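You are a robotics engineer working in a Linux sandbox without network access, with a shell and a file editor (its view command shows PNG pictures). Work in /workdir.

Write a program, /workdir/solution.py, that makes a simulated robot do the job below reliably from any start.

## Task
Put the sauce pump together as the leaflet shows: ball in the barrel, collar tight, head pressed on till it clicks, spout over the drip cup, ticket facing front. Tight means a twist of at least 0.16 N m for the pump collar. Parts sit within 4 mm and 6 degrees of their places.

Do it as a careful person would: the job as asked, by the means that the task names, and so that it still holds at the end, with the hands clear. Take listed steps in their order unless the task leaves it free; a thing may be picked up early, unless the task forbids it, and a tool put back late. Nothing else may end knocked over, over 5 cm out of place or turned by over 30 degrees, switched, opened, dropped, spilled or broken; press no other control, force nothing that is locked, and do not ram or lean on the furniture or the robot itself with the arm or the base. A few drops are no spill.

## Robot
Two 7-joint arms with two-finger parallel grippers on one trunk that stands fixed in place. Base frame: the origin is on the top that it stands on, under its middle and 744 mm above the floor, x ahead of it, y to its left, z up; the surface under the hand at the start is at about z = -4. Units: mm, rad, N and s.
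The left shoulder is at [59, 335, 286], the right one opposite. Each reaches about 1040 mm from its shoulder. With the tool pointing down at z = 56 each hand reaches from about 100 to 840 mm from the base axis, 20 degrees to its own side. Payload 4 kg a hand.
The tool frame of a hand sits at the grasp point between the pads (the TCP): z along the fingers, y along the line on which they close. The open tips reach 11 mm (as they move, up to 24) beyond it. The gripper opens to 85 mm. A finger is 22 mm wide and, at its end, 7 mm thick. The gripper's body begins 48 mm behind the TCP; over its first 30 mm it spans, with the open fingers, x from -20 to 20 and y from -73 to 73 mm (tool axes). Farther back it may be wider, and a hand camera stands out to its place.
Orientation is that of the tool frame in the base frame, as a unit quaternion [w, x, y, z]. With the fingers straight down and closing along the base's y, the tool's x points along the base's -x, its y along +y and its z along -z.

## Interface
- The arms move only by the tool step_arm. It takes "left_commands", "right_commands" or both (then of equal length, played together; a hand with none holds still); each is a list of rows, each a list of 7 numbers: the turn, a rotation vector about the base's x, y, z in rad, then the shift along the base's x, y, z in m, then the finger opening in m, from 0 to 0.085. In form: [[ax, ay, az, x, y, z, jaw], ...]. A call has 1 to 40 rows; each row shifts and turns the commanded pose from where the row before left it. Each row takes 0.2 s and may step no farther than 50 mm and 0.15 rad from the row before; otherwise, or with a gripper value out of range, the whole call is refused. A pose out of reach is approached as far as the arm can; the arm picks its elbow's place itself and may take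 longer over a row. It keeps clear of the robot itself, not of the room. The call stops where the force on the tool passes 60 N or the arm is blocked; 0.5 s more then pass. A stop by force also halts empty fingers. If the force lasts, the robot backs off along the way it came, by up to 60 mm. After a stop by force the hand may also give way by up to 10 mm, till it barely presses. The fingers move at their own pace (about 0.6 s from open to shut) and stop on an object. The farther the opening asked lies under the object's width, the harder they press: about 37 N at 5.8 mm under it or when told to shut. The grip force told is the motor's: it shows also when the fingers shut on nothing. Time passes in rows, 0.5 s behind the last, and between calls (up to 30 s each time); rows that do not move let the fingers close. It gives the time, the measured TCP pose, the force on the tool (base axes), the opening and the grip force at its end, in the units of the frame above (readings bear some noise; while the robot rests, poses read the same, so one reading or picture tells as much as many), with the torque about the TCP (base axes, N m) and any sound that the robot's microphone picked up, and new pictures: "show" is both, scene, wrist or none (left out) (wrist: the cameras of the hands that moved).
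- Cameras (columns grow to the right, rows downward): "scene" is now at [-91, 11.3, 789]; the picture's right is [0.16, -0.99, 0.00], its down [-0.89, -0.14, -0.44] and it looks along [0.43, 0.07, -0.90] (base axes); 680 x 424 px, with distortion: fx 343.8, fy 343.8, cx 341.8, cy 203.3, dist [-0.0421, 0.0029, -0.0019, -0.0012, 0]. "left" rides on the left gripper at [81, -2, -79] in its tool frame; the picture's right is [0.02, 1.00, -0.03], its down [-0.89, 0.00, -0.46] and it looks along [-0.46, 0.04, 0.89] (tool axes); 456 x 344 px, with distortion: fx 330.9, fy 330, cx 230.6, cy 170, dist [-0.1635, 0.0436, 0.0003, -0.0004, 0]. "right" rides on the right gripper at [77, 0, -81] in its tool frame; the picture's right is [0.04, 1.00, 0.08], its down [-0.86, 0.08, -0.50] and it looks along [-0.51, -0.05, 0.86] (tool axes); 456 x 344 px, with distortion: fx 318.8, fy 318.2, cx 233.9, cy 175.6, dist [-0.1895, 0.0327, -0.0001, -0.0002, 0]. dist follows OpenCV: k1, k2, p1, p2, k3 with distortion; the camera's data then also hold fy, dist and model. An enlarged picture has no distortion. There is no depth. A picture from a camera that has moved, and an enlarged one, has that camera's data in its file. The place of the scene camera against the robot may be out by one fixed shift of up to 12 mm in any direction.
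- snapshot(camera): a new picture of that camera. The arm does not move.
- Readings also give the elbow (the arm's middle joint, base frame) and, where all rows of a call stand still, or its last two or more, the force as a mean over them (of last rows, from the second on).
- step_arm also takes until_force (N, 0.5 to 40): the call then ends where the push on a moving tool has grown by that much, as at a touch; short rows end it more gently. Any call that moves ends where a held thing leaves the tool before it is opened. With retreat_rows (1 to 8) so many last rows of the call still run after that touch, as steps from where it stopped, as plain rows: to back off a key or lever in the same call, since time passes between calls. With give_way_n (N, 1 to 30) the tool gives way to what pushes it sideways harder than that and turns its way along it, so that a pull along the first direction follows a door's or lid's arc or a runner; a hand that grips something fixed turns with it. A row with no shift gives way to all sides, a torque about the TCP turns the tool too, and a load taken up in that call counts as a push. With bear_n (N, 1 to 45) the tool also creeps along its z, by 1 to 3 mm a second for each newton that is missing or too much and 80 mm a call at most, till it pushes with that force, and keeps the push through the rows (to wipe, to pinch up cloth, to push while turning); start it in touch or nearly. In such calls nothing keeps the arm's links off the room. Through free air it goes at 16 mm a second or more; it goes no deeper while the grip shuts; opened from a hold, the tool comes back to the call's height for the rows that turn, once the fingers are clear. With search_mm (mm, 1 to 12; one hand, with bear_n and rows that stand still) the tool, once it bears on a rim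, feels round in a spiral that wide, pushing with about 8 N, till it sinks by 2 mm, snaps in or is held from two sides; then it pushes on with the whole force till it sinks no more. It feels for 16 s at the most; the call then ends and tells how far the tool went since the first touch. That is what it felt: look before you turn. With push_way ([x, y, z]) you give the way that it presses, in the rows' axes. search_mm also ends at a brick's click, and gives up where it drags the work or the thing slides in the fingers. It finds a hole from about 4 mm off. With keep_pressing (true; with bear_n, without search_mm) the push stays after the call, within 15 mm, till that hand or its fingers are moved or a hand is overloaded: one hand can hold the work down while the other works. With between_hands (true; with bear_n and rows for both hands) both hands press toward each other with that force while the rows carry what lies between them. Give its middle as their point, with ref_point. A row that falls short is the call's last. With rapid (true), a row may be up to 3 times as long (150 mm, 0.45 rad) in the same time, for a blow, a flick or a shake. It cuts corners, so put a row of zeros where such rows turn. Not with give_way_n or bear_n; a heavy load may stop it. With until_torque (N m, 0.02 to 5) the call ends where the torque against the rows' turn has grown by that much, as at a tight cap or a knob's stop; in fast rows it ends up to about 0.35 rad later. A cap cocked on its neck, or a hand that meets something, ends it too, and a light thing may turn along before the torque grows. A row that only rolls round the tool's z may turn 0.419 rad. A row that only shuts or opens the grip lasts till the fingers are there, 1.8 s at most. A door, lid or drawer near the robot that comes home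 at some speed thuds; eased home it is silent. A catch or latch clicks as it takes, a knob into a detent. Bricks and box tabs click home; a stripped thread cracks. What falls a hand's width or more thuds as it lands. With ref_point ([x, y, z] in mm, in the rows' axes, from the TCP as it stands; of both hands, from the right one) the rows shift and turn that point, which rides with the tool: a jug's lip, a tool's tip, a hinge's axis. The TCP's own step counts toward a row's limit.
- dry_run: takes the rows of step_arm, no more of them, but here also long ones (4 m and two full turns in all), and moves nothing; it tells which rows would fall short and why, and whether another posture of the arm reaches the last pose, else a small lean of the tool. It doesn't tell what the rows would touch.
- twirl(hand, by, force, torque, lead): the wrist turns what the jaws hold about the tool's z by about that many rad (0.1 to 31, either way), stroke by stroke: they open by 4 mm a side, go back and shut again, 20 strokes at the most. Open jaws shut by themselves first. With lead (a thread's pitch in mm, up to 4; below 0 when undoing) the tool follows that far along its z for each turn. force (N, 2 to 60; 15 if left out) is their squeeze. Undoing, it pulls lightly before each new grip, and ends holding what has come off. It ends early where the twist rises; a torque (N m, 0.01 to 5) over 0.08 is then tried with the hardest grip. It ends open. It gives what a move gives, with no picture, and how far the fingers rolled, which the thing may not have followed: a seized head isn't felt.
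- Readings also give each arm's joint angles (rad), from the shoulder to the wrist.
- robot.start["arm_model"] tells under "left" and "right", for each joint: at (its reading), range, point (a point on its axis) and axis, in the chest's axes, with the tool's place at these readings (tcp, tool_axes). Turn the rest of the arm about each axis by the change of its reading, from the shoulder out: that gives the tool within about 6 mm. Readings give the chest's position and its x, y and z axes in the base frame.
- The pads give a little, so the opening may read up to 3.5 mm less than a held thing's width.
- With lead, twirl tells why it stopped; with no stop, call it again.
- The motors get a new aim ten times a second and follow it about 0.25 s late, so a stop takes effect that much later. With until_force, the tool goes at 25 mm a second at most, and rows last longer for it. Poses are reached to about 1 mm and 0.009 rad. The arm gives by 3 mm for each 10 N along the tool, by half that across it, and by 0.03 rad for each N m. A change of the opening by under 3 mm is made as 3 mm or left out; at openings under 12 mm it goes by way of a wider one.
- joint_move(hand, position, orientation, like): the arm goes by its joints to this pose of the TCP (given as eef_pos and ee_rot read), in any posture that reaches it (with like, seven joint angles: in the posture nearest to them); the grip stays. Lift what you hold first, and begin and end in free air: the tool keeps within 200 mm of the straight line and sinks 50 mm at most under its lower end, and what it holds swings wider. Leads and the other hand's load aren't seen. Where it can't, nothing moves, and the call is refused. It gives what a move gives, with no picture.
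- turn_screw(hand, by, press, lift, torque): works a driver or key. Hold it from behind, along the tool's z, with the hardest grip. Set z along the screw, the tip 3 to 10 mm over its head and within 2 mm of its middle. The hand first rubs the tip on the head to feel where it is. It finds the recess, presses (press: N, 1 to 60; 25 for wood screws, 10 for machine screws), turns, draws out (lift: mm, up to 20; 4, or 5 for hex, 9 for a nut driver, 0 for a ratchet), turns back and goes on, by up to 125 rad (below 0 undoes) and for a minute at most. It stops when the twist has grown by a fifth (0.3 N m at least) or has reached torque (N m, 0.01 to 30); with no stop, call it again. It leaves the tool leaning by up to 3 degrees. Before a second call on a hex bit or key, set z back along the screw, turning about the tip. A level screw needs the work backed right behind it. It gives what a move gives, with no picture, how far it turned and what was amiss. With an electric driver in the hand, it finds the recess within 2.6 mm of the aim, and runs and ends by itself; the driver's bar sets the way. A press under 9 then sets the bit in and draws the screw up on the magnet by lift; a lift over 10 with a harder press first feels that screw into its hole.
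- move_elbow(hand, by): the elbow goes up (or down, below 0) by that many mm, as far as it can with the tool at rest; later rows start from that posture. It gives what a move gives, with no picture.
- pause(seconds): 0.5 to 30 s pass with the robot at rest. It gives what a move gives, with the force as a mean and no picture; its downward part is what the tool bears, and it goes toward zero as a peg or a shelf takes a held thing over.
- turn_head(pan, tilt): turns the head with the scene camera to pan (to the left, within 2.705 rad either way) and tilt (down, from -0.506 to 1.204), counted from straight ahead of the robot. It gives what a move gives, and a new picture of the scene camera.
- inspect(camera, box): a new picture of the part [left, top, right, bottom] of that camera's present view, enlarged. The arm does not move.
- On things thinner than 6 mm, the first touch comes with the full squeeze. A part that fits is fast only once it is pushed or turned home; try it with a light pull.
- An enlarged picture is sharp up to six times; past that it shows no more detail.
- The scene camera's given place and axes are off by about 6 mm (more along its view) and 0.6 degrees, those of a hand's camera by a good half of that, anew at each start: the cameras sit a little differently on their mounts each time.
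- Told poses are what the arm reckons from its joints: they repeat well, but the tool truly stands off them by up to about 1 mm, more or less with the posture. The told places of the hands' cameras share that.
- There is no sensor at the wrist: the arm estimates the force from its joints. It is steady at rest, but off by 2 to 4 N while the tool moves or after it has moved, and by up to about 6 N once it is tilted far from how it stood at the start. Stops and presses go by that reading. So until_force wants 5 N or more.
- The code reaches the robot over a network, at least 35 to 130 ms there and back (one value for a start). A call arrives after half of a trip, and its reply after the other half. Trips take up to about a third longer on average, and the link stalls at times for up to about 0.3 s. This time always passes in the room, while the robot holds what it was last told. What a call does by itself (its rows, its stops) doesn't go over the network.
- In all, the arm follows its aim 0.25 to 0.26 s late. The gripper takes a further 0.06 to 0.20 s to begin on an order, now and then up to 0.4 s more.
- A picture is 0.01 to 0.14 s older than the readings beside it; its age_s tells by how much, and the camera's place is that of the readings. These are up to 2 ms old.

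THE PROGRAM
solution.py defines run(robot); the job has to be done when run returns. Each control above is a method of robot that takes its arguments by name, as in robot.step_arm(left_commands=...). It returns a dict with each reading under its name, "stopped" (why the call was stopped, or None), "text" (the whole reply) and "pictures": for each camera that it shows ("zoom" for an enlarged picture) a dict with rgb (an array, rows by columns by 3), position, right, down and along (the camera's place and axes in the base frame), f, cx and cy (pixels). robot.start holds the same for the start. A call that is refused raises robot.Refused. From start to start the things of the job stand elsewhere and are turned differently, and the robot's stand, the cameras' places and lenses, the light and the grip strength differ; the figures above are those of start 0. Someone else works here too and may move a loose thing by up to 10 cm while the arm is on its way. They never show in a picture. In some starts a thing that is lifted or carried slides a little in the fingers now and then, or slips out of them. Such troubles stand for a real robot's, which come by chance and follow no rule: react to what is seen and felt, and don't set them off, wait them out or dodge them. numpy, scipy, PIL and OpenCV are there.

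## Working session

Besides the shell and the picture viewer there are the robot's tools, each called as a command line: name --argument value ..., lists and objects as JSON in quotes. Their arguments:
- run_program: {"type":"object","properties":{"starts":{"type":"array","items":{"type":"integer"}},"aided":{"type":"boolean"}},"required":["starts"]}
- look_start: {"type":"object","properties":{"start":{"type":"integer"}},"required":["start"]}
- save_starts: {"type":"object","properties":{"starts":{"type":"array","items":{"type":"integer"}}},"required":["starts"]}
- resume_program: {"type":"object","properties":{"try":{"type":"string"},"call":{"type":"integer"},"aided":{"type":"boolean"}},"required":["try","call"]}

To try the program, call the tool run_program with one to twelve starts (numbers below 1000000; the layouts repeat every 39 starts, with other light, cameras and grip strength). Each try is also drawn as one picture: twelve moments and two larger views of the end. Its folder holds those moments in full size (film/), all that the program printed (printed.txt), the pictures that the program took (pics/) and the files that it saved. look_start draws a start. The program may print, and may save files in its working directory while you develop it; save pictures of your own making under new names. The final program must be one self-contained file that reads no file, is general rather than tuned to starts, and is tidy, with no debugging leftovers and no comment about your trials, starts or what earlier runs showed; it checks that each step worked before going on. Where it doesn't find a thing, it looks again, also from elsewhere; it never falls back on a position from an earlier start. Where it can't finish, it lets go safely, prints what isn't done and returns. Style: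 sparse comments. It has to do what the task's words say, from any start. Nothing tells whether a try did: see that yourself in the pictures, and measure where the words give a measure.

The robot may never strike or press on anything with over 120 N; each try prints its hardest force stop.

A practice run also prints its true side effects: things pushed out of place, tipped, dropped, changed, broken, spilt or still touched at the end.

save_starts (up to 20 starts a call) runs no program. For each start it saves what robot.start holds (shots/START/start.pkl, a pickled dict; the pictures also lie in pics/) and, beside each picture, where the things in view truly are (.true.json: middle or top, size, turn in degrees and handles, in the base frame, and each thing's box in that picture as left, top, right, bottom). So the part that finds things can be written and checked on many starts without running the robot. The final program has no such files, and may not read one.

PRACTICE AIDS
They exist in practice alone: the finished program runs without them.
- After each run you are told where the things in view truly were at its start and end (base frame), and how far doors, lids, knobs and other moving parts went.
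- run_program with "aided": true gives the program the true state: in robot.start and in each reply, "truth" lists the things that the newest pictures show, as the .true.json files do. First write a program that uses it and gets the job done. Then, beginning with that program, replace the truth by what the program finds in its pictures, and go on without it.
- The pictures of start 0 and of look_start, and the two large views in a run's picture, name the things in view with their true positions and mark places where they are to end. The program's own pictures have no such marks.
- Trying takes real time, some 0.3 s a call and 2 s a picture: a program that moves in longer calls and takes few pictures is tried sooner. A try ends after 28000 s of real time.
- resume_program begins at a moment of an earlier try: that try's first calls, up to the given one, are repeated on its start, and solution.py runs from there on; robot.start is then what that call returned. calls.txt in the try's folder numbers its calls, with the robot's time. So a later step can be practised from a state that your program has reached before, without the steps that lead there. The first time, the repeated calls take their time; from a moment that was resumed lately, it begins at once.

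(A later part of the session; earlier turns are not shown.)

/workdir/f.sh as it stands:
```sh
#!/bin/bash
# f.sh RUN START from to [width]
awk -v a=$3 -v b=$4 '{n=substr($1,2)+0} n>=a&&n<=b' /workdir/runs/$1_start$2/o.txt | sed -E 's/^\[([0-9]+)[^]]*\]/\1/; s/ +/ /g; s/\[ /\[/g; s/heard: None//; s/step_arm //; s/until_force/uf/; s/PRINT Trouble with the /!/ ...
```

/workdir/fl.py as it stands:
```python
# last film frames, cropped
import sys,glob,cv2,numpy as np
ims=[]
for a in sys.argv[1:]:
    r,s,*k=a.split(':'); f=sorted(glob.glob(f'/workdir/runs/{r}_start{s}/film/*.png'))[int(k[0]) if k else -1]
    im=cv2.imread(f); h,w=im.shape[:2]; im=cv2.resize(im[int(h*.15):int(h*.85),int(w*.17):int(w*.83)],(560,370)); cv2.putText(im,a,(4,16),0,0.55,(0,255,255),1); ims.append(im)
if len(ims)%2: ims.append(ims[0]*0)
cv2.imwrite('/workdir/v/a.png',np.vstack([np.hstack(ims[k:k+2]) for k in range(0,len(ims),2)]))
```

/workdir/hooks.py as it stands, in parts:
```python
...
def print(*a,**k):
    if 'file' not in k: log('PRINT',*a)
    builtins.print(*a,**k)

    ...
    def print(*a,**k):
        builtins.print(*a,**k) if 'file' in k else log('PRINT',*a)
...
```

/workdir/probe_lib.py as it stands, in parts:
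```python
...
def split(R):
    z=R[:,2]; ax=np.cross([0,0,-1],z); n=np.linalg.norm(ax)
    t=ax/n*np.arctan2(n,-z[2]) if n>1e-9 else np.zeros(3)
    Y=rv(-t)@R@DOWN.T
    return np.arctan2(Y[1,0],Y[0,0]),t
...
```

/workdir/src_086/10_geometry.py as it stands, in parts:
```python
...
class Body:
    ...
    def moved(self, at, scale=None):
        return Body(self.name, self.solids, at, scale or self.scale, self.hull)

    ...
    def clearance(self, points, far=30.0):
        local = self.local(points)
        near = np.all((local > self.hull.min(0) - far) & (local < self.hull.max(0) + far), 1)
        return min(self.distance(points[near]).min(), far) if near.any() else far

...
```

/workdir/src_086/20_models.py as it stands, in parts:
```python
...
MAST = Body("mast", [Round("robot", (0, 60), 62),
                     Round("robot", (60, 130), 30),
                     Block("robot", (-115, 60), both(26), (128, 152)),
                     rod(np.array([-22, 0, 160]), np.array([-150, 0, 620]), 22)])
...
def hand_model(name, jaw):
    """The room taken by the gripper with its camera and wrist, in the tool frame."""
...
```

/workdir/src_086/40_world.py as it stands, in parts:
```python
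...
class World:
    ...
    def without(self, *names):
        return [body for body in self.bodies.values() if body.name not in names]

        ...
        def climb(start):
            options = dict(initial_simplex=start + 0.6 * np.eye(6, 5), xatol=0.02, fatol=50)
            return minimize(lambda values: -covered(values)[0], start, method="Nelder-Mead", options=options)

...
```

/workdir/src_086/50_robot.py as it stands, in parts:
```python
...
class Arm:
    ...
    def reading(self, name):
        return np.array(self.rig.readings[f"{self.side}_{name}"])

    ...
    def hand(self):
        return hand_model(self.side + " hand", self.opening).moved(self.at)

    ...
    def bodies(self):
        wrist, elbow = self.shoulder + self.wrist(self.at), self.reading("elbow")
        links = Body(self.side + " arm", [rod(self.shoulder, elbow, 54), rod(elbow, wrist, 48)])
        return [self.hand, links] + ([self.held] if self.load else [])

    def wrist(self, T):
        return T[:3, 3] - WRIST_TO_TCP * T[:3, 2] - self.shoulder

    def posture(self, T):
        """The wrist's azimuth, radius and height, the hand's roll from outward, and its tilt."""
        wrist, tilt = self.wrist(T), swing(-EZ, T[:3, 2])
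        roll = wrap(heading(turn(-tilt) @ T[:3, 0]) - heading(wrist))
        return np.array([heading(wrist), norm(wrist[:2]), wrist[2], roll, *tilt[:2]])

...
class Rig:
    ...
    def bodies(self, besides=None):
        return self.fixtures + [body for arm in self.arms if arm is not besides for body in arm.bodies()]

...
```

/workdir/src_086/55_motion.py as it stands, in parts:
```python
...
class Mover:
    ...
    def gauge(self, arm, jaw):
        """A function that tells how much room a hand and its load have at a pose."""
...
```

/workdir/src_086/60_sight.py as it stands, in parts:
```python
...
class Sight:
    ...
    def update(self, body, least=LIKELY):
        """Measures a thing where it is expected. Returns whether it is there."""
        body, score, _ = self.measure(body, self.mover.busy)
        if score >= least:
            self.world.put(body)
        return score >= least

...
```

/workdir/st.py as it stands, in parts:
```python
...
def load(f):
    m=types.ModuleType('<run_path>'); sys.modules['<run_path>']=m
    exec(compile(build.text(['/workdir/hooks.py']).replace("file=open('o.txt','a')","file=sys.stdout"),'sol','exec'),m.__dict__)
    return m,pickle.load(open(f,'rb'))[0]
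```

```bash
cd /workdir && ./f.sh 087 275 225 400 190 | grep -v "^[0-9]* m[0-9]* .* 0\.[0-3]" | head -90
```

```text
229 miss lid 0.7 1.2 0.5
229 STEP barrel
229 miss barrel 231.9 -10.1 0.2
236 plan barrel 0.0r right cost 1.0 grip 0.5 tilt 0 roll 1.3
245 right {'uf': 8.0} pos [427.1, -222.2, 133.7] F [-1.4, 0.4, 0.8] open 42.4 stop: 
249 right {} pos [439.3, -222.9, 265.0] F [1.0, 0.4, -1.2] open 22.4 stop: stopped in row 5 (right hand): the held thing left the tool; the comma 
249 !barrel: it slipped out of the fingers.
252 m35 barrel 0.40 s0.35/0.59@0.6 l0.42/0.45@0.5 at [310.6 -18.9 59.2] tilt 3.4
281 m39 barrel 0.67 s0.76/0.80@1.0 l0.46/0.52@0.2 r0.64/0.72@0.9 at [391.8 -146.4 10.7] tilt 81.4
284 m40 barrel -0.02 s0.48/0.48@0.1 l0.00/0.07@0.5 r-0.00/-0.00@0.8 at [101.7 -503.7 10. ] tilt 89.4
284 miss barrel 93.8 -115.3 81.4
291 plan barrel 2.4r NONE
291 plan barrel 0.9r right cost 17.4 grip 3.0 tilt 24 roll -1.1
297 m41 barrel 0.71 s0.52/0.62@0.6 l0.64/0.69@0.2 r0.86/0.86@0.8 at [392.5 -144.8 12.1] tilt 80.8
299 right {'uf': 8.0} pos [358.5, -109.3, 25.3] F [-1.2, 0.3, 1.1] open 43.2 stop: 
302 !barrel: the fingers did not get hold of the barrel.
302 miss barrel 92.8 -113.5 80.8
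309 plan barrel 4.3r NONE
309 plan barrel 0.8r left cost 18.4 grip 10.3 tilt 0 roll 0.2
320 m42 barrel 0.67 s0.68/0.71@0.7 l0.86/0.87@1.0 r0.61/0.67@0.9 at [392.9 -144.7 11.9] tilt 80.7
322 left {'uf': 8.0} pos [382.9, -134.5, 21.3] F [-1.0, 1.0, 6.9] open 43.6 stop: 
325 plan barrel 2.5r right cost 31.0 grip 3.6 tilt 24 roll -2.2
328 left {'uf': 6.0} pos [303.2, 165.6, 22.7] F [1.4, 0.0, 0.5] open 27.6 TOUCH 
332 miss barrel 224.3 -103.4 79.8
341 plan barrel 2.1r right cost 27.4 grip 3.6 tilt 24 roll -2.2
353 m44 barrel 0.40 s0.49/0.53@0.4 l0.29/0.35@1.0 r0.89/0.89@0.9 at [319. 164.2 13. ] tilt 84.0
353 plan barrel 1.7r right cost 25.8 grip 3.5 tilt 24 roll -2.2
360 m45 barrel 0.72 s0.51/0.54@0.6 l0.75/0.84@0.9 r0.88/0.88@0.9 at [319.2 164.1 10.5] tilt 86.1
362 right {'uf': 8.0} pos [275.2, 215.2, 26.2] F [0.5, -1.7, -0.8] open 42.8 stop: 
364 !barrel: there is no clear way for the right hand.
368 m46 barrel 0.81 l0.80/0.89@0.2 r0.80/0.83@0.8 at [318.6 163.2 58.4] tilt 85.7
368 slide [-0.8 3.2 1.5] [-0.2 -0.3 1.5]
371 m47 barrel 0.83 l0.76/0.93@0.2 r0.82/0.85@0.8 at [320.3 163.9 59.1] tilt 86.2
371 slide [0. 0.3 0.2] [-0. 0.1 0.2]
373 right {'uf': 6.0} pos [274.6, 215.3, 25.9] F [0.0, -1.4, 0.3] open 28.4 TOUCH 
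375 miss barrel 230.1 -118.9 86.2
380 plan barrel 1.6r NONE
380 plan barrel 0.0r right cost 7.0 grip 0.6 tilt 0 roll 1.1
380 !barrel: there is no clear way for the right hand.
380 miss barrel 230.1 -118.9 86.2
385 plan barrel 1.5r NONE
385 plan barrel 0.0r right cost 8.0 grip 0.6 tilt 0 roll -2.0
385 !barrel: there is no clear way for the right hand.
385 miss barrel 230.1 -118.9 86.2
390 plan barrel 1.5r NONE
390 plan barrel 0.0r left cost 8.2 grip 1.3 tilt 12 roll -0.3
390 !barrel: there is no clear way for the right hand.
390 PRINT Stopped: the barrel could not be put in its place. Not done: barrel, ball, spring, plunger, collar, head, cup, ticket.
390 END maxrss 344 cpu 94
```

```bash
cd /workdir && cat src/50_robot.py
```

```text
# ---------------------------------------------------------------- the robot

class Trouble(Exception):
    """A step did not go as planned."""


class Missing(Trouble):
    """A thing was not found although the cameras looked everywhere."""


class Unsafe(Exception):
    """The hands keep meeting things where the way seems clear."""


class Arm:
    def __init__(self, rig, side):
        self.rig, self.side, self.sign = rig, side, 1 if side == "left" else -1
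        self.lens = Lens(side, rig.readings["pictures"][side])
        self.mount = inverse(self.at) @ told_pose(self.lens.data)
        self.shoulder = np.array([60.0, 330.0 * self.sign, 286.0])
        self.sweep = Body(side + " upper arm", ARM_SWEEP, on(*self.shoulder[:2]))
        self.aim, self.samples, self.jaw, self.load = self.at, 1, 85.0, None

    def reading(self, name):
        return np.array(self.rig.readings[f"{self.side}_{name}"])

    @property
    def at(self):
        rotation = Rotation.from_quat(np.roll(self.reading("ee_rot"), -1))
        return pose(self.reading("eef_pos"), rotation.as_matrix())

    @property
    def opening(self):
        return float(self.reading("opening"))

    @property
    def is_gripping(self):
        return self.opening > self.jaw + 1.2

    @property
    def is_flipped(self):
        """Whether the wrist has passed through its straight posture to the far side."""
        joints = self.reading("joint angles")
        return abs(joints[4]) > PI / 2 and joints[5] < 0

    @property
    def hand(self):
        return hand_model(self.side + " hand", self.opening).moved(self.at)

    @property
    def held(self):
        return self.load.moved(self.at @ self.load.at)

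    def bodies(self):
        wrist, elbow = self.shoulder + self.wrist(self.at), self.reading("elbow")
        links = Body(self.side + " arm", [rod(self.shoulder, elbow, 54), rod(elbow, wrist, 48)])
        return [self.hand, links] + ([self.held] if self.load else [])

    def wrist(self, T):
        return T[:3, 3] - WRIST_TO_TCP * T[:3, 2] - self.shoulder

    def posture(self, T):
        """The wrist's azimuth, radius and height, the hand's roll from outward, and its tilt."""
        wrist, tilt = self.wrist(T), swing(-EZ, T[:3, 2])
        roll = wrap(heading(turn(-tilt) @ T[:3, 0]) - heading(wrist))
        return np.array([heading(wrist), norm(wrist[:2]), wrist[2], roll, *tilt[:2]])

    def pose_of(self, posture):
        azimuth, radius, height, roll, *tilt = posture
        R = turn([*tilt, 0]) @ turn(EZ * (azimuth + roll)) @ DOWN
        return pose(self.shoulder + radius * level(azimuth) + height * EZ + WRIST_TO_TCP * R[:, 2], R)

    def present_posture(self):
        posture, roll = self.posture(self.aim), -self.sign * self.reading("joint angles")[6]
        if not self.is_flipped:
            posture[3] = roll + wrap(posture[3] - roll)
        return posture

    def within_reach(self, T):
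        """The nearest pose at the same height that the wrist can take."""
        wrist = self.wrist(T)
        limits = np.sqrt(np.maximum(np.square(REACH) - wrist[2] ** 2, 200 ** 2))
        outward = level(heading(wrist))
        T = shifted(T, outward * (np.clip(norm(wrist[:2]), *limits) - norm(wrist[:2])))
        return pose(T[:3, 3], turn(np.cross(outward, EZ) * max(self.bend(T) - BEND, 0)) @ T[:3, :3])

    def bend(self, T):
        """The angle between forearm and tool, with the elbow up."""
        wrist = self.wrist(T)
        span = np.clip(norm(wrist), *REACH)
        pitch = np.arcsin(unit(wrist)[2]) - np.arccos((FOREARM ** 2 + span ** 2 - UPPER_ARM ** 2) / (2 * FOREARM * span))
        return norm(swing(np.cos(pitch) * level(heading(wrist)) + np.sin(pitch) * EZ, T[:3, 2]))

    def reaches(self, T):
        wrist = self.wrist(T)
        return REACH[0] < norm(wrist) < REACH[1] and norm(wrist[:2]) > 200 and 0.15 < self.bend(T) < BEND

    def gaze(self, target, distance, roll, slant):
        """The tool pose that aims the camera at a point, rolled from outward and slanted from straight down."""
        R = turn(EZ * (heading(target - self.shoulder) + roll)) @ turn(EY * slant) @ DOWN
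        R = R @ turn(swing(self.mount[:3, 2], EZ))
        camera = pose(R=R) @ self.mount @ self.lens.fix
        return pose(target - camera[:3, 3] - distance * camera[:3, 2], R)

    def rows(self, poses, stride, twist=0.14):
        rows = []
        for a, b in zip([self.aim] + list(poses), poses):
            rotation, shift = rotvec_of(b[:3, :3] @ a[:3, :3].T), b[:3, 3] - a[:3, 3]
            count = int(max(norm(shift) / stride, norm(rotation) / twist)) + 1
            rows += [np.r_[rotation / count, shift / count / 1000, self.jaw / 1000].tolist()] * count
        return rows

    def can_follow(self, poses):
        rows = self.rows(poses[::-len(poses) // 20][::-1], 1e3, 1.5)
        return "every row is in reach" in self.rig.call("dry_run", **{self.side + "_commands": rows})["text"]

    def play(self, poses, stride, rest, **options):
        rows = self.rows(poses, stride) + [[0.0] * 6 + [self.jaw / 1000]] * rest
        for k in range(0, len(rows), 40):
            reply = self.rig.call("step_arm", **{self.side + "_commands": rows[k:k + 40]}, **options)
            if reply["stopped"] or "out of reach" in reply["text"]:
                break
        return reply

    def follow(self, poses, stride=48.0, rest=0, **options):
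        """Moves through the poses and keeps track of the commanded pose."""
        start, goal = self.aim, poses[-1] if len(poses) else self.aim
        reply = self.play(poses, stride, rest, **options)
        miss = self.at[:3, 3] - goal[:3, 3]
        if "row's line" in (reply["stopped"] or ""):
            way = unit(goal[:3, 3] - start[:3, 3])
            self.aim = shifted(goal, way * (miss @ way))
        elif reply["stopped"] or "bear_n" in options or not is_near(self.at, goal, 1.8, 0.02):
            self.aim, self.samples = self.at, 1
        elif len(poses) and not options:
            self.samples = min(self.samples + 1, 8)
            self.aim = shifted(goal, miss / self.samples)
        else:
            self.aim = goal
        return reply

    def move(self, poses, stride=48.0):
        """Moves through free air."""
        if not poses:
            return
        stopped = self.follow(poses, stride, rest=1)["stopped"]
        if not stopped and not is_near(self.aim, poses[-1], 1.8, 0.02) and is_near(self.at, poses[-1], 30, 0.1):
            stopped = self.follow(poses[-1:], stride, rest=1)["stopped"]
        if stopped and "left the tool" in stopped:
            raise Trouble("it slipped out of the fingers")
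        self.rig.bumps += bool(stopped)
        if stopped and self.rig.bumps > 2:
            raise Unsafe("the hands keep meeting things on their way")
        if stopped or not is_near(self.at, poses[-1], 10, 0.06):
            raise Trouble(f"the {self.side} hand {'met something' if stopped else 'fell short'}")

    def jump(self, T):
        """Tries to go to a pose by the joints, and by stages into a posture far from their ends."""
        azimuth, _, _, roll, *_ = self.posture(T)
        plain = np.array([-self.sign * azimuth, 0.3, 0, 1.3, 0, 1.6, -self.sign * roll])
        for share in 1 / 3, 1 / 2, 1:
            with suppress(Trouble):
                self.rig.call("joint_move", hand=self.side, position=T[:3, 3].tolist(),
                              orientation=np.roll(Rotation.from_matrix(T[:3, :3]).as_quat(), 1).tolist(),
                              like=(share * plain + (1 - share) * self.reading("joint angles")).tolist())
        self.aim, self.samples = self.at, 1
        return is_near(self.at, T, 10, 0.06)

    def rise(self, height):
        self.move([shifted(self.aim, height * EZ)], stride=15)

    def draw_back(self, height):
        """Rises by a height along the tool's own axis."""
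        self.move([self.within_reach(shifted(self.aim, height * self.aim[:3, 2] / self.aim[2, 2]))], stride=15)

    def set_jaw(self, jaw):
        self.jaw = float(jaw)
        self.follow([], rest=2)

    def lower(self, goal, force):
        """Goes to the goal or to a touch, and returns how far it stayed above the goal."""
        self.follow([goal], stride=5, until_force=force)
        return self.at[2, 3] - goal[2, 3]

    def feel_for_seat(self, force):
        self.follow([], rest=2, bear_n=force, search_mm=3, push_way=[0, 0, -1])

    def push(self, goal, force):
        """Pushes down to the goal, the force or a click.

        The arm yields sideways under load, so each small step also brings it back over the goal.
        """
        limit, self.rig.clicked = self.reading("force")[2] + force, False
        for _ in range(30):
            above = (self.at - goal)[2, 3]
            if self.rig.clicked or above < 0 or self.reading("force")[2] > limit:
                break
            aim = shifted(goal, EZ * (above - 1.5)) @ inverse(self.at) @ self.aim
            stopped = self.play([aim], 15, 1)["stopped"]
            self.aim = self.at if stopped else aim
        self.follow([shifted(goal, EZ * (self.at - goal)[2, 3])], rest=1)


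class Rig:
    """The robot with its latest readings, arms and cameras."""

    def __init__(self, robot):
        self.robot, self.readings = robot, dict(robot.start)
        self.bumps, self.clicked = 0, False
        self.arms = [Arm(self, "left"), Arm(self, "right")]
        self.scene = Lens("scene", robot.start["pictures"]["scene"])
        self.lenses = [self.scene] + [arm.lens for arm in self.arms]
        self.head = told_pose(self.scene.data)
        self.fixtures = [MAST] + [Body(arm.side + " base", ARM_BASE, on(*arm.shoulder[:2])) for arm in self.arms]

    def call(self, name, **arguments):
        try:
            reply = getattr(self.robot, name)(**arguments)
        except self.robot.Refused as refusal:
            raise Trouble(f"{name} was refused: {refusal}") from refusal
        self.readings.update(reply)
        self.clicked |= any(sound in str(reply.get("heard")) for sound in ("snap", "click"))
        return reply

    def bodies(self, besides=None):
        return self.fixtures + [body for arm in self.arms if arm is not besides for body in arm.bodies()]

    def turn_head(self, pan, tilt):
        self.head = told_pose(self.call("turn_head", pan=pan, tilt=tilt)["pictures"]["scene"])

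    def viewpoint(self, lens):
        told = [arm.at @ arm.mount for arm in self.arms if arm.lens is lens] or [self.head]
        return told[0] @ lens.fix

    def enlarge(self, lens, low, high):
        box = np.r_[np.maximum(low, 0), np.minimum(high, lens.size)].tolist()
        return self.call("inspect", camera=lens.name, box=box)["pictures"]["zoom"]

    def close_up(self, lens, points, border):
        """A picture of some points with a border in mm, enlarged no more than is sharp."""
        at = self.viewpoint(lens)
        pixels, border = lens.pixels(at, points), border * lens.data["f"] / norm(points.mean(0) - at[:3, 3])
        half = lens.size * np.clip(np.max((np.ptp(pixels, axis=0) + 2 * border) / lens.size), 1 / 6, 1) / 2
        middle = np.clip((pixels.min(0) + pixels.max(0)) / 2, half, lens.size - half)
        return self.enlarge(lens, middle - half, middle + half)

    def mosaic(self, lens, low, high, columns, rows):
        """One picture of a box, put together from enlarged tiles."""
        size = (high - low) / (columns, rows)
        tiles = [self.enlarge(lens, low + size * cell - 2, low + size * cell + size + 2)
                 for cell in itertools.product(range(columns), range(rows))]
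        return stitched(self.enlarge(lens, low, high), tiles)
```

```bash
cd /workdir && ls runs/087_start275 | tr '\n' ' '; sed -n '80,200p' hooks.py; grep -E "^(36[0-9]|37[0-9]|38[0-9]|390) " runs/087_start275/texts.txt | cut -c1-150
```

```text
cal.pkl calls.txt film film.png m o.txt pics printed.txt solution.py state_barrel.pkl state_lid.pkl state_pot.pkl texts.txt         for l in self.rig.lenses: l.casts=[c for c in l.casts if len(c)==3]
        self.rig.readings.update({k:v for k,v in robot.pause(seconds=0.5).items()})
        for a in self.rig.arms:
            if not is_near(a.aim,a.at,3,0.03): a.aim,a.jaw=a.at,min(max(a.opening,0),85.0)
    else: _init(self,robot)
Job.__init__=_in
Job.prepare=lambda s:None if hasattr(s,'resumed') else _prepare(s)

import builtins
def print(*a,**k):
    if 'file' not in k: log('PRINT',*a)
    builtins.print(*a,**k)

import resource,random,json
_fin=Job.finish
def _f(self):
    _fin(self); log('END maxrss',resource.getrusage(resource.RUSAGE_SELF).ru_maxrss//1024,'cpu',round(time.process_time()))
Job.finish=_f
_DROP=json.load(open('/workdir/drop.json')) if os.path.exists('/workdir/drop.json') else {}
random=random.Random(os.urandom(8))
_settle=settle
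def settle(pictures,guess):
    _H['s']=_H.get('s',0)+1; os.makedirs('m',exist_ok=True); _dump(f"m/s{_H['s']}.pkl",pictures,[guess]); t=time.process_time()
    b=_settle(pictures,guess); log(f"settle s{_H['s']} {time.process_time()-t:.0f}cpu",len(pictures)); return b
_move=Arm.move
def _m(self,poses,stride=48.0):
    if self.load and len(poses)>3 and self.load.name in _DROP and random.random()<_DROP.pop(self.load.name):
        rows=self.rows(poses,stride)[:38]; k=random.randrange(1,len(rows)); rows=rows[:k]+[r[:6]+[min(self.opening+14,85)/1000] for r in rows[k:k+1]+[[0.0]*7]]
        self.rig.call('step_arm',**{self.side+'_commands':rows}); self.aim=self.at; log('DROP',self.load.name,self.at[:3,3])
        raise Trouble('dropped on purpose')
    return _move(self,poses,stride)
Arm.move=_m
if _DROP:
    def _assemble(self):
        broken=False
        for step in [s for s in STEPS if s.part in _H.get('only',[])] or STEPS[len(self.done):]:
            if step.part in self.done: self.done.remove(step.part)
            if broken and step.parent!='stand': continue
            try: self.install(step)
            except Trouble as t:
                log('FAIL',step.part,t); broken=True; self.check_grip(True); continue
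            self.done.append(step.part)
            if step.part in ("barrel","plunger","collar"): self.world.join(step.parent,step.part,pose(step.place))
    Job.assemble=_assemble
    def print(*a,**k):
        builtins.print(*a,**k) if 'file' in k else log('PRINT',*a)
    _adv=Job.advance
    def _a(self,step):
        _reg(); pickle.dump((self,_H['calls']),open(f"state_{_H['calls']}.pkl",'wb')); return _adv(self,step)
    Job.advance=_a

import warnings
warnings.showwarning=lambda msg,*a,**k:log('WARN',msg,[f'{f.name}:{f.lineno}' for f in traceback.extract_stack()[-7:-1]])

_miss=Seat.miss
def _ms(self,body):
    r=_miss(self,body)
    if sys._getframe(1).f_code.co_name=='advance': log('miss',self.step.part,round(r[0],1),round(r[1],1),round(np.degrees(r[2]),1))
    return r
Seat.miss=_ms
_mh=Sight.measure_held
def _mh2(self,arm,parent):
    before=arm.load.at; _mh(self,arm,parent)
    log('slide',(arm.load.at-before)[:3,3],np.degrees(rotvec_of(arm.load.at[:3,:3]@before[:3,:3].T)))
Sight.measure_held=_mh2
360 inspect {'camera': 'right', 'box': [81.53029795115356, 0.0, 396.8184303524771, 237.84894198696335]} 
361 step_arm {} t: 412.0
362 step_arm {'until_force': 8.0} t: 414.6
363 step_arm {} t: 416.4
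364 step_arm {} t: 418.3
365 step_arm {} t: 420.1
366 step_arm {} t: 421.1
367 inspect {'camera': 'left', 'box': [167.0846628796424, 174.6548381143757, 243.0846628796424, 231.98817144770902]} 
368 inspect {'camera': 'right', 'box': [37.36634055306294, 0.0, 437.838040664303, 302.11022990847937]} 
369 step_arm {} t: 423.3
370 inspect {'camera': 'left', 'box': [167.22763493191303, 174.6402487618877, 243.22763493191303, 231.97358209522102]} 
371 inspect {'camera': 'right', 'box': [40.65629071813743, 0.0, 436.9947076641741, 298.9921390996417]} 
372 step_arm {} t: 425.4
373 step_arm {'until_force': 6.0} t: 428.7
374 step_arm {} t: 430.0
375 step_arm {} t: 431.6
376 inspect {'camera': 'scene', 'box': [286.4623658426913, 267.92871553614634, 399.7956991760247, 338.59538220281297]} 
377 inspect {'camera': 'scene', 'box': [373.77447573690273, 177.8898496133911, 487.1078090702361, 248.55651628005774]} 
378 inspect {'camera': 'scene', 'box': [339.85024087892583, 276.6350739149099, 453.1835742122592, 347.30174058157655]} 
379 inspect {'camera': 'scene', 'box': [386.7380634784607, 204.7600918861882, 500.07139681179405, 275.4267585528549]} 
380 inspect {'camera': 'left', 'box': [201.63362016143003, 134.9958056256215, 277.63362016143003, 192.32913895895481]} 
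381 inspect {'camera': 'scene', 'box': [286.4623658426913, 267.92871553614634, 399.7956991760247, 338.59538220281297]} 
382 inspect {'camera': 'scene', 'box': [373.77447573690273, 177.8898496133911, 487.1078090702361, 248.55651628005774]} 
383 inspect {'camera': 'scene', 'box': [339.85024087892583, 276.6350739149099, 453.1835742122592, 347.30174058157655]} 
384 inspect {'camera': 'scene', 'box': [386.7380634784607, 204.7600918861882, 500.07139681179405, 275.4267585528549]} 
385 inspect {'camera': 'left', 'box': [201.63362016143003, 134.9958056256215, 277.63362016143003, 192.32913895895481]} 
386 inspect {'camera': 'scene', 'box': [286.4623658426913, 267.92871553614634, 399.7956991760247, 338.59538220281297]} 
387 inspect {'camera': 'scene', 'box': [373.77447573690273, 177.8898496133911, 487.1078090702361, 248.55651628005774]} 
388 inspect {'camera': 'scene', 'box': [339.85024087892583, 276.6350739149099, 453.1835742122592, 347.30174058157655]} 
389 inspect {'camera': 'scene', 'box': [386.7380634784607, 204.7600918861882, 500.07139681179405, 275.4267585528549]} 
390 inspect {'camera': 'left', 'box': [201.63362016143003, 134.9958056256215, 277.63362016143003, 192.32913895895481]} 
```

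```bash
cd /workdir && python3 fl.py 087:275 087:276 087:277 >/dev/null; cat t50.py; cat st.py
```

```text
import st,sys,cv2,numpy as np
m,j=st.load(sys.argv[1]); b=j.world[sys.argv[2]]
im=np.full((440,440,3),255,np.uint8)
for o in sorted(j.world.without()+j.rig.fixtures,key=lambda o:o is b):
    for p in o.cloud:
        q=(p-b.middle)*0.9; cv2.circle(im,(int(220-q[1]),int(220-q[0])),1,(0,0,255) if o is b else (int(np.clip(200-p[2],0,255)),int(np.clip(200-2*p[2],0,255)),0),-1)
cv2.imwrite('v/a.png',im)
# load a pickled Job state offline
import sys,types,pickle,build,time
def load(f):
    m=types.ModuleType('<run_path>'); sys.modules['<run_path>']=m
    exec(compile(build.text(['/workdir/hooks.py']).replace("file=open('o.txt','a')","file=sys.stdout"),'sol','exec'),m.__dict__)
    return m,pickle.load(open(f,'rb'))[0]
```

View /workdir/v/a.png

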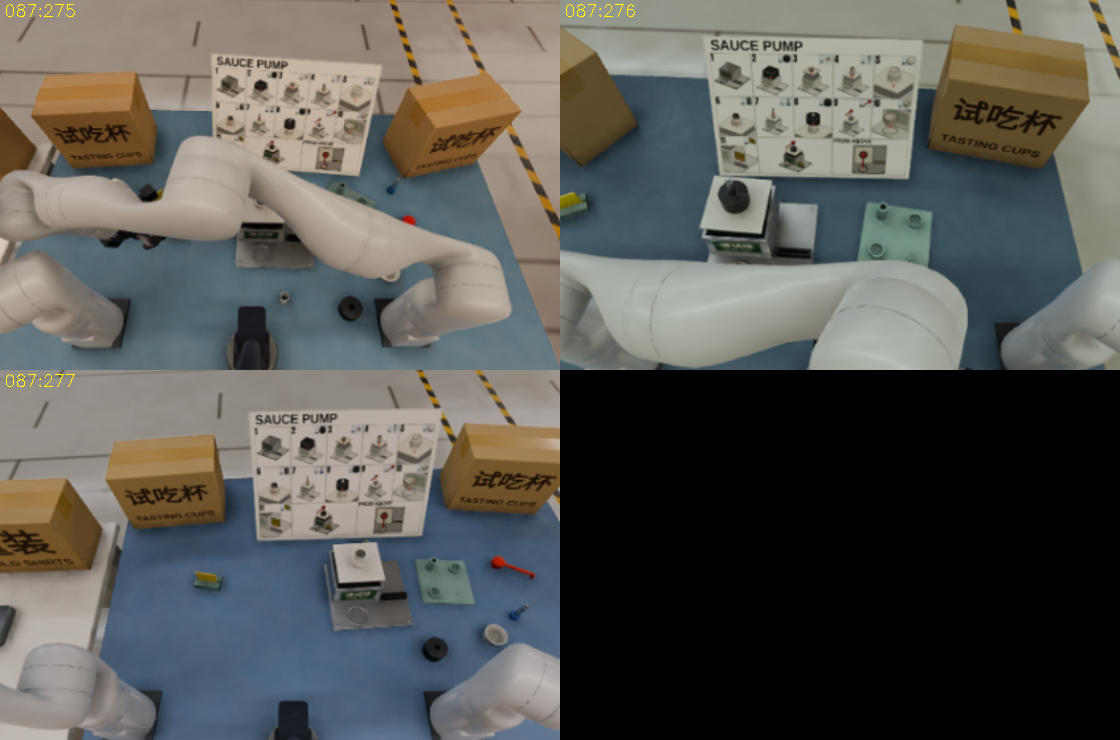

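```bash
cd /workdir && cat > t51.py <<'EOF'
import st,sys,re,numpy as np,ast
def readings(run,call):
    t=open(f'/workdir/runs/{run}/texts.txt').read()
    out={}
    for blk in re.split(r'\n(?=\d+ \w+ \{)',t):
        n=int(blk.split()[0])
        if n>call: break
        for k,v in re.findall(r'^((?:left|right)_[\w ]+): (.*)$',blk,re.M):
            try: out[k]=ast.literal_eval(v)
            except Exception: pass
    return out
def at(run,state,call):
    m,j=st.load(f'/workdir/runs/{run}/state_{state}.pkl')
    j.rig.readings.update(readings(run,call))
    for a in j.rig.arms: a.aim=a.at; a.jaw=a.opening
    return m,j
if __name__=='__main__':
    m,j=at(sys.argv[1],sys.argv[2],int(sys.argv[3]))
    for a in j.rig.arms: print(a.side,a.at[:3,3],a.at[:3,2],a.posture(a.at),a.reading('joint angles'),a.reading('elbow'))
    a=j.rig.arms[sys.argv[4]=='right']
    j.world.bodies.pop(sys.argv[2],None)
    room=j.mover.gauge(a,a.opening)
    for T in j.mover.climb(a,a.aim,a.opening,680):
        h=m.hand_model('hand',a.opening).moved(T)
        print(T[:3,3],round(room(T),1),{b.name:round(h.clearance(b.cloud,40),1) for b in j.rig.bodies(a)+j.world.without()+[a.sweep] if h.clearance(b.cloud,40)<40})
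EOF
python3 t51.py 087_start275 barrel 375 right; grep -n "REACH\b.*=\|BEND.*=\|WRIST_TO_TCP.*=\|MAST\|ARM_BASE\|ARM_SWEEP" src/20_models.py
```

```text
left [229.9 600.3 350.7] [ 0.1 -0.5 -0.9] [  1.2 444.4 336.    0.5  -0.5  -0.1] [-0.6  0.4  1.   1.5 -0.4  1.9 -0.1] [209.  437.  664.8]
right [258.4 232.2  73.7] [ 0.3 -0.3 -0.9] [  1.4 671.3  64.5  -2.2  -0.3  -0.3] [ 1.4  1.1  0.   0.8  0.3  1.5 -2.3] [121.  44. 468.]
[258.4 232.2  73.7] -31.9 {'left base': np.float64(8.5), 'left arm': np.float64(-31.9)}
[258.4 232.2  78.7] -31.6 {'left base': np.float64(10.0), 'left arm': np.float64(-31.6)}
[258.4 232.2  83.7] -29.9 {'left base': np.float64(11.6), 'left arm': np.float64(-29.9)}
[258.4 232.2  88.7] -33.1 {'left base': np.float64(13.1), 'left arm': np.float64(-33.1)}
[261.9 228.7  88.7] -30.9 {'left base': np.float64(16.5), 'left arm': np.float64(-30.9)}
[261.9 228.7  93.7] -31.1 {'left base': np.float64(18.2), 'left arm': np.float64(-31.1)}
[261.9 228.7  98.7] -28.9 {'left base': np.float64(19.9), 'left arm': np.float64(-28.9)}
[261.9 228.7 103.7] -32.2 {'left base': np.float64(21.6), 'left arm': np.float64(-32.2)}
[265.5 225.1 103.7] -29.5 {'left base': np.float64(25.3), 'left arm': np.float64(-29.5)}
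[265.5 225.1 108.7] -31.1 {'left base': np.float64(27.1), 'left arm': np.float64(-31.1)}
[265.5 225.1 113.7] -29.5 {'left base': np.float64(29.0), 'left arm': np.float64(-29.5)}
[265.5 225.1 118.7] -28.4 {'left base': np.float64(30.8), 'left arm': np.float64(-28.4)}
[265.5 225.1 123.7] -32.9 {'left base': np.float64(32.7), 'left arm': np.float64(-32.9)}
[265.5 225.1 128.7] -33.0 {'left base': np.float64(34.6), 'left arm': np.float64(-33.0)}
[265.5 225.1 133.7] -30.9 {'left base': np.float64(36.5), 'left arm': np.float64(-30.9)}
[269.  221.6 133.7] -27.5 {'left arm': np.float64(-27.5)}
[269.  221.6 138.7] -31.6 {'left arm': np.float64(-31.6)}
[269.  221.6 143.7] -29.4 {'left arm': np.float64(-29.4)}
[269.  221.6 148.7] -28.8 {'left arm': np.float64(-28.8)}
[269.  221.6 153.7] -29.6 {'left arm': np.float64(-29.6)}
[269.  221.6 158.7] -32.1 {'left arm': np.float64(-32.1)}
[269.  221.6 163.7] -30.9 {'left arm': np.float64(-30.9)}
[269.  221.6 168.7] -29.0 {'left arm': np.float64(-29.0)}
[272.5 218.1 168.7] -26.7 {'left arm': np.float64(-26.7)}
[272.5 218.1 173.7] -30.0 {'left arm': np.float64(-30.0)}
[272.5 218.1 178.7] -27.7 {'left arm': np.float64(-27.7)}
[272.5 218.1 183.7] -28.0 {'left arm': np.float64(-28.0)}
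[272.5 218.1 188.7] -28.6 {'left arm': np.float64(-28.6)}
[272.5 218.1 193.7] -27.1 {'left arm': np.float64(-27.1)}
[272.5 218.1 198.7] -26.8 {'left arm': np.float64(-26.8)}
[272.5 218.1 203.7] -26.0 {'left arm': np.float64(-26.0)}
[272.5 218.1 208.7] -28.5 {'left arm': np.float64(-28.5)}
[272.5 218.1 213.7] -26.2 {'left arm': np.float64(-26.2)}
[272.5 218.1 218.7] -27.3 {'left arm': np.float64(-27.3)}
[272.5 218.1 223.7] -27.5 {'left arm': np.float64(-27.5)}
[272.5 218.1 228.7] -25.4 {'left arm': np.float64(-25.4)}
[272.5 218.1 233.7] -26.1 {'left arm': np.float64(-26.1)}
[272.5 218.1 238.7] -24.4 {'left arm': np.float64(-24.4)}
[272.5 218.1 243.7] -22.7 {'left arm': np.float64(-22.7)}
[272.5 218.1 248.7] -21.4 {'left arm': np.float64(-21.4)}
[272.5 218.1 253.7] -23.8 {'left arm': np.float64(-23.8)}
[272.5 218.1 258.7] -21.7 {'left arm': np.float64(-21.7)}
[272.5 218.1 263.7] -21.8 {'left arm': np.float64(-21.8)}
[272.5 218.1 268.7] -21.0 {'left arm': np.float64(-21.0)}
[272.5 218.1 273.7] -19.1 {'left arm': np.float64(-19.1)}
[272.5 218.1 278.7] -18.4 {'left arm': np.float64(-18.4)}
[272.5 218.1 283.7] -16.8 {'left arm': np.float64(-16.8)}
[272.5 218.1 288.7] -15.2 {'left arm': np.float64(-15.2)}
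[272.5 218.1 293.7] -8.8 {'left arm': np.float64(-8.8)}
[272.5 218.1 298.7] -7.3 {'left arm': np.float64(-7.3)}
80:MAST = Body("mast", [Round("robot", (0, 60), 62),
84:ARM_BASE = [Block("robot", both(49), both(49), (-10, 6)), Round("robot", (6, 340), 49)]
85:ARM_SWEEP = [Round("robot", (200, 520), (65, 120))]
87:UPPER_ARM, FOREARM, WRIST_TO_TCP = 421.0, 314.0, 309.5
88:REACH, BEND = (256, 720), 1.97
```

```bash
cd /workdir && grep -n "STEP head" runs/087_start276/o.txt; ./f.sh 087 276 415 500 230 | grep -v "^[0-9]* m[0-9]* .* 0\.[0-3]" | head -70
```

```text
103:[368 440s 605r] STEP head
417 m55 head 0.76 s0.84/0.85@1.0 l0.66/0.72@0.8 r0.85/0.85@0.3 at [61.8 -268.5 14.9] tilt 176.9
417 miss head 480.8 -203.3 179.6
420 plan head 0.7r NONE
420 plan head 0.3r left cost 85.5 grip 10.5 tilt 46 roll -0.3
425 m56 head 0.79 l0.79/0.81@0.8 r0.82/0.82@0.4 at [63. -268.1 13.5] tilt 177.7
427 left {'uf': 8.0} pos [15.4, -241.9, 39.2] F [0.8, -0.8, -0.9] open 22.1 stop: 
429 plan head 0.5r NONE
429 plan head 0.5r NONE
429 plan head 0.6r NONE
429 plan head 0.4r NONE
429 plan head 0.4r NONE
429 plan head 0.6r NONE
429 plan head 0.4r NONE
432 left {'uf': 6.0} pos [63.6, -123.5, 38.7] F [-1.3, 0.1, -0.1] open 8.1 stop: 
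437 DRY left hand would fall short: row 2 (row 2: the arm would meet the robot's body; short by 10.0 mm and 0.0 rad; another posture of the arm reaches the last pose)
438 DRY left hand would fall short: row 2 (row 2: the arm would meet the robot's body; short by 10.0 mm and 0.0 rad; another posture of the arm reaches the last pose)
439 DRY left hand would fall short: row 1, 2, 3 (row 1: the arm would meet the robot's body; short by 10.0 mm and 0.0 rad; another posture of the arm reaches the last pose)
440 DRY left hand would fall short: row 2, 3 (row 2: the arm would meet the robot's body; short by 13.0 mm and 0.017 rad; another posture of the arm reaches the last pose)
442 DRY left hand would fall short: row 1 (row 1: the arm would meet the robot's body; short by 28.0 mm and 0.017 rad; another posture of the arm reaches the last pose)
443 DRY left hand would fall short: row 1, 2 (row 1: the arm would meet the robot's body; short by 28.0 mm and 0.017 rad; another posture of the arm reaches the last pose)
444 DRY left hand would fall short: row 1, 2 (row 1: the arm would meet the robot's body; short by 26.0 mm and 0.035 rad; another posture of the arm reaches the last pose)
445 DRY left hand would fall short: row 1, 2 (row 1: the arm would meet the robot's body; short by 26.0 mm and 0.035 rad; another posture of the arm reaches the last pose)
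447 DRY left hand would fall short: row 1, 2 (row 1: the arm would meet the robot's body; short by 30.0 mm and 0.035 rad; another posture of the arm reaches the last pose)
448 DRY left hand would fall short: row 1, 2 (row 1: the arm would meet the robot's body; short by 30.0 mm and 0.035 rad; another posture of the arm reaches the last pose)
449 DRY left hand would fall short: row 1 (row 1: the arm would meet the robot's body; short by 20.0 mm and 0.035 rad; another posture of the arm reaches the last pose)
450 DRY left hand would fall short: row 1, 2 (row 1: the arm would meet the robot's body; short by 30.0 mm and 0.035 rad; another posture of the arm reaches the last pose)
452 DRY left hand would fall short: row 1 (row 1: the arm would meet the robot's body; short by 30.0 mm and 0.035 rad; another posture of the arm reaches the last pose)
453 DRY left hand would fall short: row 1 (row 1: the arm would meet the robot's body; short by 18.0 mm and 0.017 rad; another posture of the arm reaches the last pose)
454 DRY left hand would fall short: row 1 (row 1: the arm would meet the robot's body; short by 18.0 mm and 0.017 rad; another posture of the arm reaches the last pose)
455 DRY left hand would fall short: row 1, 5 (row 1: the arm would meet the robot's body; short by 18.0 mm and 0.017 rad; another posture of the arm reaches the last pose)
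457 DRY left hand would fall short: row 1 (row 1: the arm would meet the robot's body; short by 30.0 mm and 0.035 rad; another posture of the arm reaches the last pose)
458 DRY left hand would fall short: row 1 (row 1: the arm would meet the robot's body; short by 18.0 mm and 0.017 rad; another posture of the arm reaches the last pose)
459 DRY left hand would fall short: row 1 (row 1: the arm would meet the robot's body; short by 18.0 mm and 0.017 rad; another posture of the arm reaches the last pose)
460 DRY left hand would fall short: row 1, 5 (row 1: the arm would meet the robot's body; short by 18.0 mm and 0.017 rad; another posture of the arm reaches the last pose)
461 !head: the left hand fell short.
464 miss head 358.2 -163.2 91.0
466 plan head 0.6r NONE
466 plan head 0.0r left cost 8.7 grip 0.8 tilt 0 roll -0.9
467 DRY left hand would fall short: row 1 (row 1: the arm would meet the robot's body; short by 30.0 mm and 0.035 rad; another posture of the arm reaches the last pose)
468 DRY left hand would fall short: row 1 (row 1: the arm would meet the robot's body; short by 30.0 mm and 0.035 rad; another posture of the arm reaches the last pose)
469 DRY left hand would fall short: row 1 (row 1: the arm would meet the robot's body; short by 30.0 mm and 0.035 rad; another posture of the arm reaches the last pose)
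470 DRY left hand would fall short: row 1 (row 1: the arm would meet the robot's body; short by 30.0 mm and 0.035 rad; another posture of the arm reaches the last pose)
471 !head: the left hand fell short.
474 miss head 358.4 -163.2 91.1
476 plan head 0.5r NONE
476 plan head 0.1r left cost 11.5 grip 0.8 tilt 0 roll 2.2
477 DRY left hand would fall short: row 1, 2 (row 1: the arm would meet the robot's body; short by 30.0 mm and 0.035 rad; another posture of the arm reaches the last pose)
478 DRY left hand would fall short: row 1, 2 (row 1: the arm would meet the robot's body; short by 30.0 mm and 0.035 rad; another posture of the arm reaches the last pose)
479 DRY left hand would fall short: row 1 (row 1: the arm would meet the robot's body; short by 30.0 mm and 0.035 rad; another posture of the arm reaches the last pose)
480 DRY left hand would fall short: row 1 (row 1: the arm would meet the robot's body; short by 11.0 mm and 0.017 rad; another posture of the arm reaches the last pose)
481 !head: the left hand fell short.
484 miss head 358.4 -163.2 91.1
486 plan head 0.5r NONE
486 plan head 0.1r left cost 18.7 grip 0.8 tilt 0 roll -0.9
487 DRY left hand would fall short: row 1 (row 1: the arm would meet the robot's body; short by 30.0 mm and 0.035 rad; another posture of the arm reaches the last pose)
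488 DRY left hand would fall short: row 1 (row 1: the arm would meet the robot's body; short by 30.0 mm and 0.035 rad; another posture of the arm reaches the last pose)
489 DRY left hand would fall short: row 1 (row 1: the arm would meet the robot's body; short by 30.0 mm and 0.035 rad; another posture of the arm reaches the last pose)
490 DRY left hand would fall short: row 1 (row 1: the arm would meet the robot's body; short by 30.0 mm and 0.035 rad; another posture of the arm reaches the last pose)
491 !head: the left hand fell short.
491 PRINT Stopped: the head could not be put in its place. Not done: head, cup, ticket.
492 DRY left hand would fall short: row 1 (row 1: the arm would meet the robot's body; short by 30.0 mm and 0.035 rad; another posture of the arm reaches the last pose)
493 DRY left hand would fall short: row 1 (row 1: the arm would meet the robot's body; short by 18.0 mm and 0.017 rad; another posture of the arm reaches the last pose)
494 DRY left hand would fall short: row 1 (row 1: the arm would meet the robot's body; short by 18.0 mm and 0.017 rad; another posture of the arm reaches the last pose)
495 DRY left hand would fall short: row 1, 5 (row 1: the arm would meet the robot's body; short by 18.0 mm and 0.017 rad; another posture of the arm reaches the last pose)
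496 END maxrss 340 cpu 83
```

```bash
cd /workdir && sed -n '76,136p' src/20_models.py; python3 - <<'EOF'
import t51,numpy as np
for c in (421,422,427,429,431,432,434,441,446,491):
    m,j=t51.at('087_start276','head',c); a=j.rig.arms[0]
    links=a.bodies()[1]
    print(c,a.at[:3,3],a.at[:3,2],'wrist',a.shoulder+a.wrist(a.at),'elbow',a.reading('elbow'),a.reading('joint angles'),'links-mast',round(links.clearance(m.MAST.cloud,100),1),'hand-mast',round(a.hand.clearance(m.MAST.cloud,100),1))
EOF
grep -E "^(42[0-9]|43[0-9]|44[0-9]) " runs/087_start276/texts.txt | cut -c1-60 | tr '\n' ';'
```

```text
    "cup": Looks("white", (0, 0, 12), 20, 24, 1.7, 0, [EY * PI, EY * 1.37]),
    "ticket": Looks("yellow", (0, 0, 25), 8, 18, 1.3, 2, [EY * PI / 2]),
}

MAST = Body("mast", [Round("robot", (0, 60), 62),
                     Round("robot", (60, 130), 30),
                     Block("robot", (-115, 60), both(26), (128, 152)),
                     rod(np.array([-22, 0, 160]), np.array([-150, 0, 620]), 22)])
ARM_BASE = [Block("robot", both(49), both(49), (-10, 6)), Round("robot", (6, 340), 49)]
ARM_SWEEP = [Round("robot", (200, 520), (65, 120))]
LEAFLET_FOOT = [Block("paper", (-52, 100), both(205), (0, 25))]
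UPPER_ARM, FOREARM, WRIST_TO_TCP = 421.0, 314.0, 309.5
REACH, BEND = (256, 720), 1.97


def leaflet_shape(stretch):
    return [Block("paper", (0, 2), both(210), (0, 323 * stretch), at=pose((-70, 0, 2), turn(EY * 0.61)))]


def carton_shape(stretch):
    return [Block("brown", both(75), both(120), (0, 200 * stretch))]


def fingertip(jaw):
    """How far the fingertips reach beyond the TCP at an opening."""
    return np.sqrt(57.3 ** 2 - (jaw / 2 - 5.6) ** 2) - 33.25


def pad_model(name, jaw, at):
    """The light strips on the finger pads' near sides, and the pads' far edges."""
    length, solids = fingertip(jaw) - np.array([37.44, 5]), []
    for side in (1, -1):
        solids += [Block("robot", (10.99, 11), side * (jaw / 2 + np.array([1.57, 6.61])), length, rims=(0,)),
                   Block("robot", (-11, -10.99), side * (jaw / 2 + np.array([0, 0.01])), length, rims=(0,))]
    return Body(name, solids, at)


@lru_cache
def hand_model(name, jaw):
    """The room taken by the gripper with its camera and wrist, in the tool frame."""
    tip, half, span = fingertip(jaw), jaw / 2, 62 + 12 * jaw / 85
    finger = [(11, 0, 6.6, tip - 37.5, tip),
              (7, 2, 13.5, tip - 40, tip - 6),
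              (12, 2, 21, tip - 46, tip - 38.5),
              (12, 2, 28, -48, tip - 42.5),
              (12, 2, 32, -48, tip - 47.5),
              (19.5, 1, 14, -48, tip - 41),
              (14, 2, (31 + span - half) / 2, -48, tip - 51),
              (14, 2, span - half, -48, -42)]
    solids = [Block("robot", both(x), (side * (half + inner), side * (half + outer)), z)
              for x, inner, outer, *z in finger for side in (1, -1)]
    solids += [Block("robot", both(20), both(span), (-95, -48)),
               Block("robot", both(33), both(43), (-98, -62)),
               Round("robot", (-135, -98), 39),
               Round("robot", (-360, -135), 47),
               Block("robot", (-56, -30), both(25), (-124, -82)),
               Block("robot", (30, 100), both(24), (-125, -76)),
               Block("robot", (37, 80), both(46), (-177, -135))]
    return Body(name, solids)


421 [229.6 599.5 349.6] [ 0.1 -0.5 -0.9] wrist [208.5 747.1 620.8] elbow [117.  453.  684.1] [-1.1  0.3  0.2  1.5 -0.3  1.8 -0.4] links-mast 100 hand-mast 100
422 [230.  599.4 349.5] [ 0.1 -0.5 -0.9] wrist [208.9 747.  620.7] elbow [117.  453.  684.1] [-1.1  0.3  0.2  1.5 -0.3  1.8 -0.4] links-mast 100 hand-mast 100
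427 [  15.4 -241.9   39.2] [-0.2 -0.7 -0.7] wrist [ 74.5 -29.8 256.8] elbow [151.   22.2 558. ] [ 1.3  0.9 -0.3  2.1  0.1 -0.6  0.3] links-mast 38.1 hand-mast 28.9
429 [  15.2 -242.1   70.8] [-0.2 -0.7 -0.7] wrist [ 74.3 -30.  288.4] elbow [147.9  47.  584. ] [ 1.3  0.8 -0.3  2.1  0.1 -0.5  0.3] links-mast 46.9 hand-mast 51.2
431 [  63.2 -123.5   70.7] [ 0.6  0.5 -0.6] wrist [-128.9 -289.1  248.1] elbow [-14.  -58.9 428.9] [ 1.8  1.2 -0.2  1.   0.6  1.9  0.3] links-mast 8.7 hand-mast 47.7
432 [  63.6 -123.5   38.7] [ 0.6  0.5 -0.6] wrist [-128.7 -288.9  216. ] elbow [-17.  -65.9 406.9] [ 1.8  1.3 -0.2  1.   0.6  1.8  0.3] links-mast 1.7 hand-mast 33.6
434 [ -13.3 -174.1  117. ] [ 0.6  0.4 -0.7] wrist [-189.2 -299.2  338.8] elbow [-20.  -54.1 438.9] [ 1.8  1.2 -0.5  0.8  0.8  2.   0.2] links-mast 5.5 hand-mast 95.7
441 [ -13.3 -173.7  167.1] [ 0.6  0.4 -0.7] wrist [-189.2 -297.8  389.5] elbow [-16.1 -45.3 461.1] [ 1.8  1.1 -0.5  0.7  0.8  2.   0.2] links-mast 13.6 hand-mast 100
446 [ -13.2 -173.8  169.5] [ 0.6  0.4 -0.7] wrist [-189.4 -298.1  391.5] elbow [-16.2 -45.  462. ] [ 1.8  1.1 -0.5  0.7  0.8  2.1  0.2] links-mast 13.8 hand-mast 100
491 [ -13.1 -173.8  169.4] [ 0.6  0.4 -0.7] wrist [-189.4 -298.2  391.3] elbow [-15.9 -44.8 460.9] [ 1.8  1.1 -0.5  0.7  0.8  2.1  0.2] links-mast 13.7 hand-mast 100
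420 inspect {'camera': 'left', 'box': [265.8888175828353, 0.;421 dry_run {} every row is in reach;422 step_arm {} t: 496.1;423 step_arm {} t: 504.5;424 inspect {'camera': 'left', 'box': [0.0, 144.558154820324;425 inspect {'camera': 'right', 'box': [263.12460091596836, ;426 step_arm {} t: 506.1;427 step_arm {'until_force': 8.0} t: 508.1;428 step_arm {} t: 509.5;429 step_arm {} t: 510.9;430 dry_run {} every row is in reach;431 step_arm {} t: 522.3;432 step_arm {'until_force': 6.0} t: 524.3;433 step_arm {} t: 525.7;434 step_arm {} t: 528.3;435 inspect {'camera': 'left', 'box': [59.122245582192164, 8;436 inspect {'camera': 'right', 'box': [248.731075537386, 19;437 dry_run {} left hand would fall short: row 2 (row 2: the;438 dry_run {} left hand would fall short: row 2 (row 2: the;439 dry_run {} left hand would fall short: row 1, 2, 3 (row ;440 dry_run {} left hand would fall short: row 2, 3 (row 2: ;441 step_arm {} t: 530.6;442 dry_run {} left hand would fall short: row 1 (row 1: the;443 dry_run {} left hand would fall short: row 1, 2 (row 1: ;444 dry_run {} left hand would fall short: row 1, 2 (row 1: ;445 dry_run {} left hand would fall short: row 1, 2 (row 1: ;446 step_arm {} t: 532.1;447 dry_run {} left hand would fall short: row 1, 2 (row 1: ;448 dry_run {} left hand would fall short: row 1, 2 (row 1: ;449 dry_run {} left hand would fall short: row 1 (row 1: the;
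```

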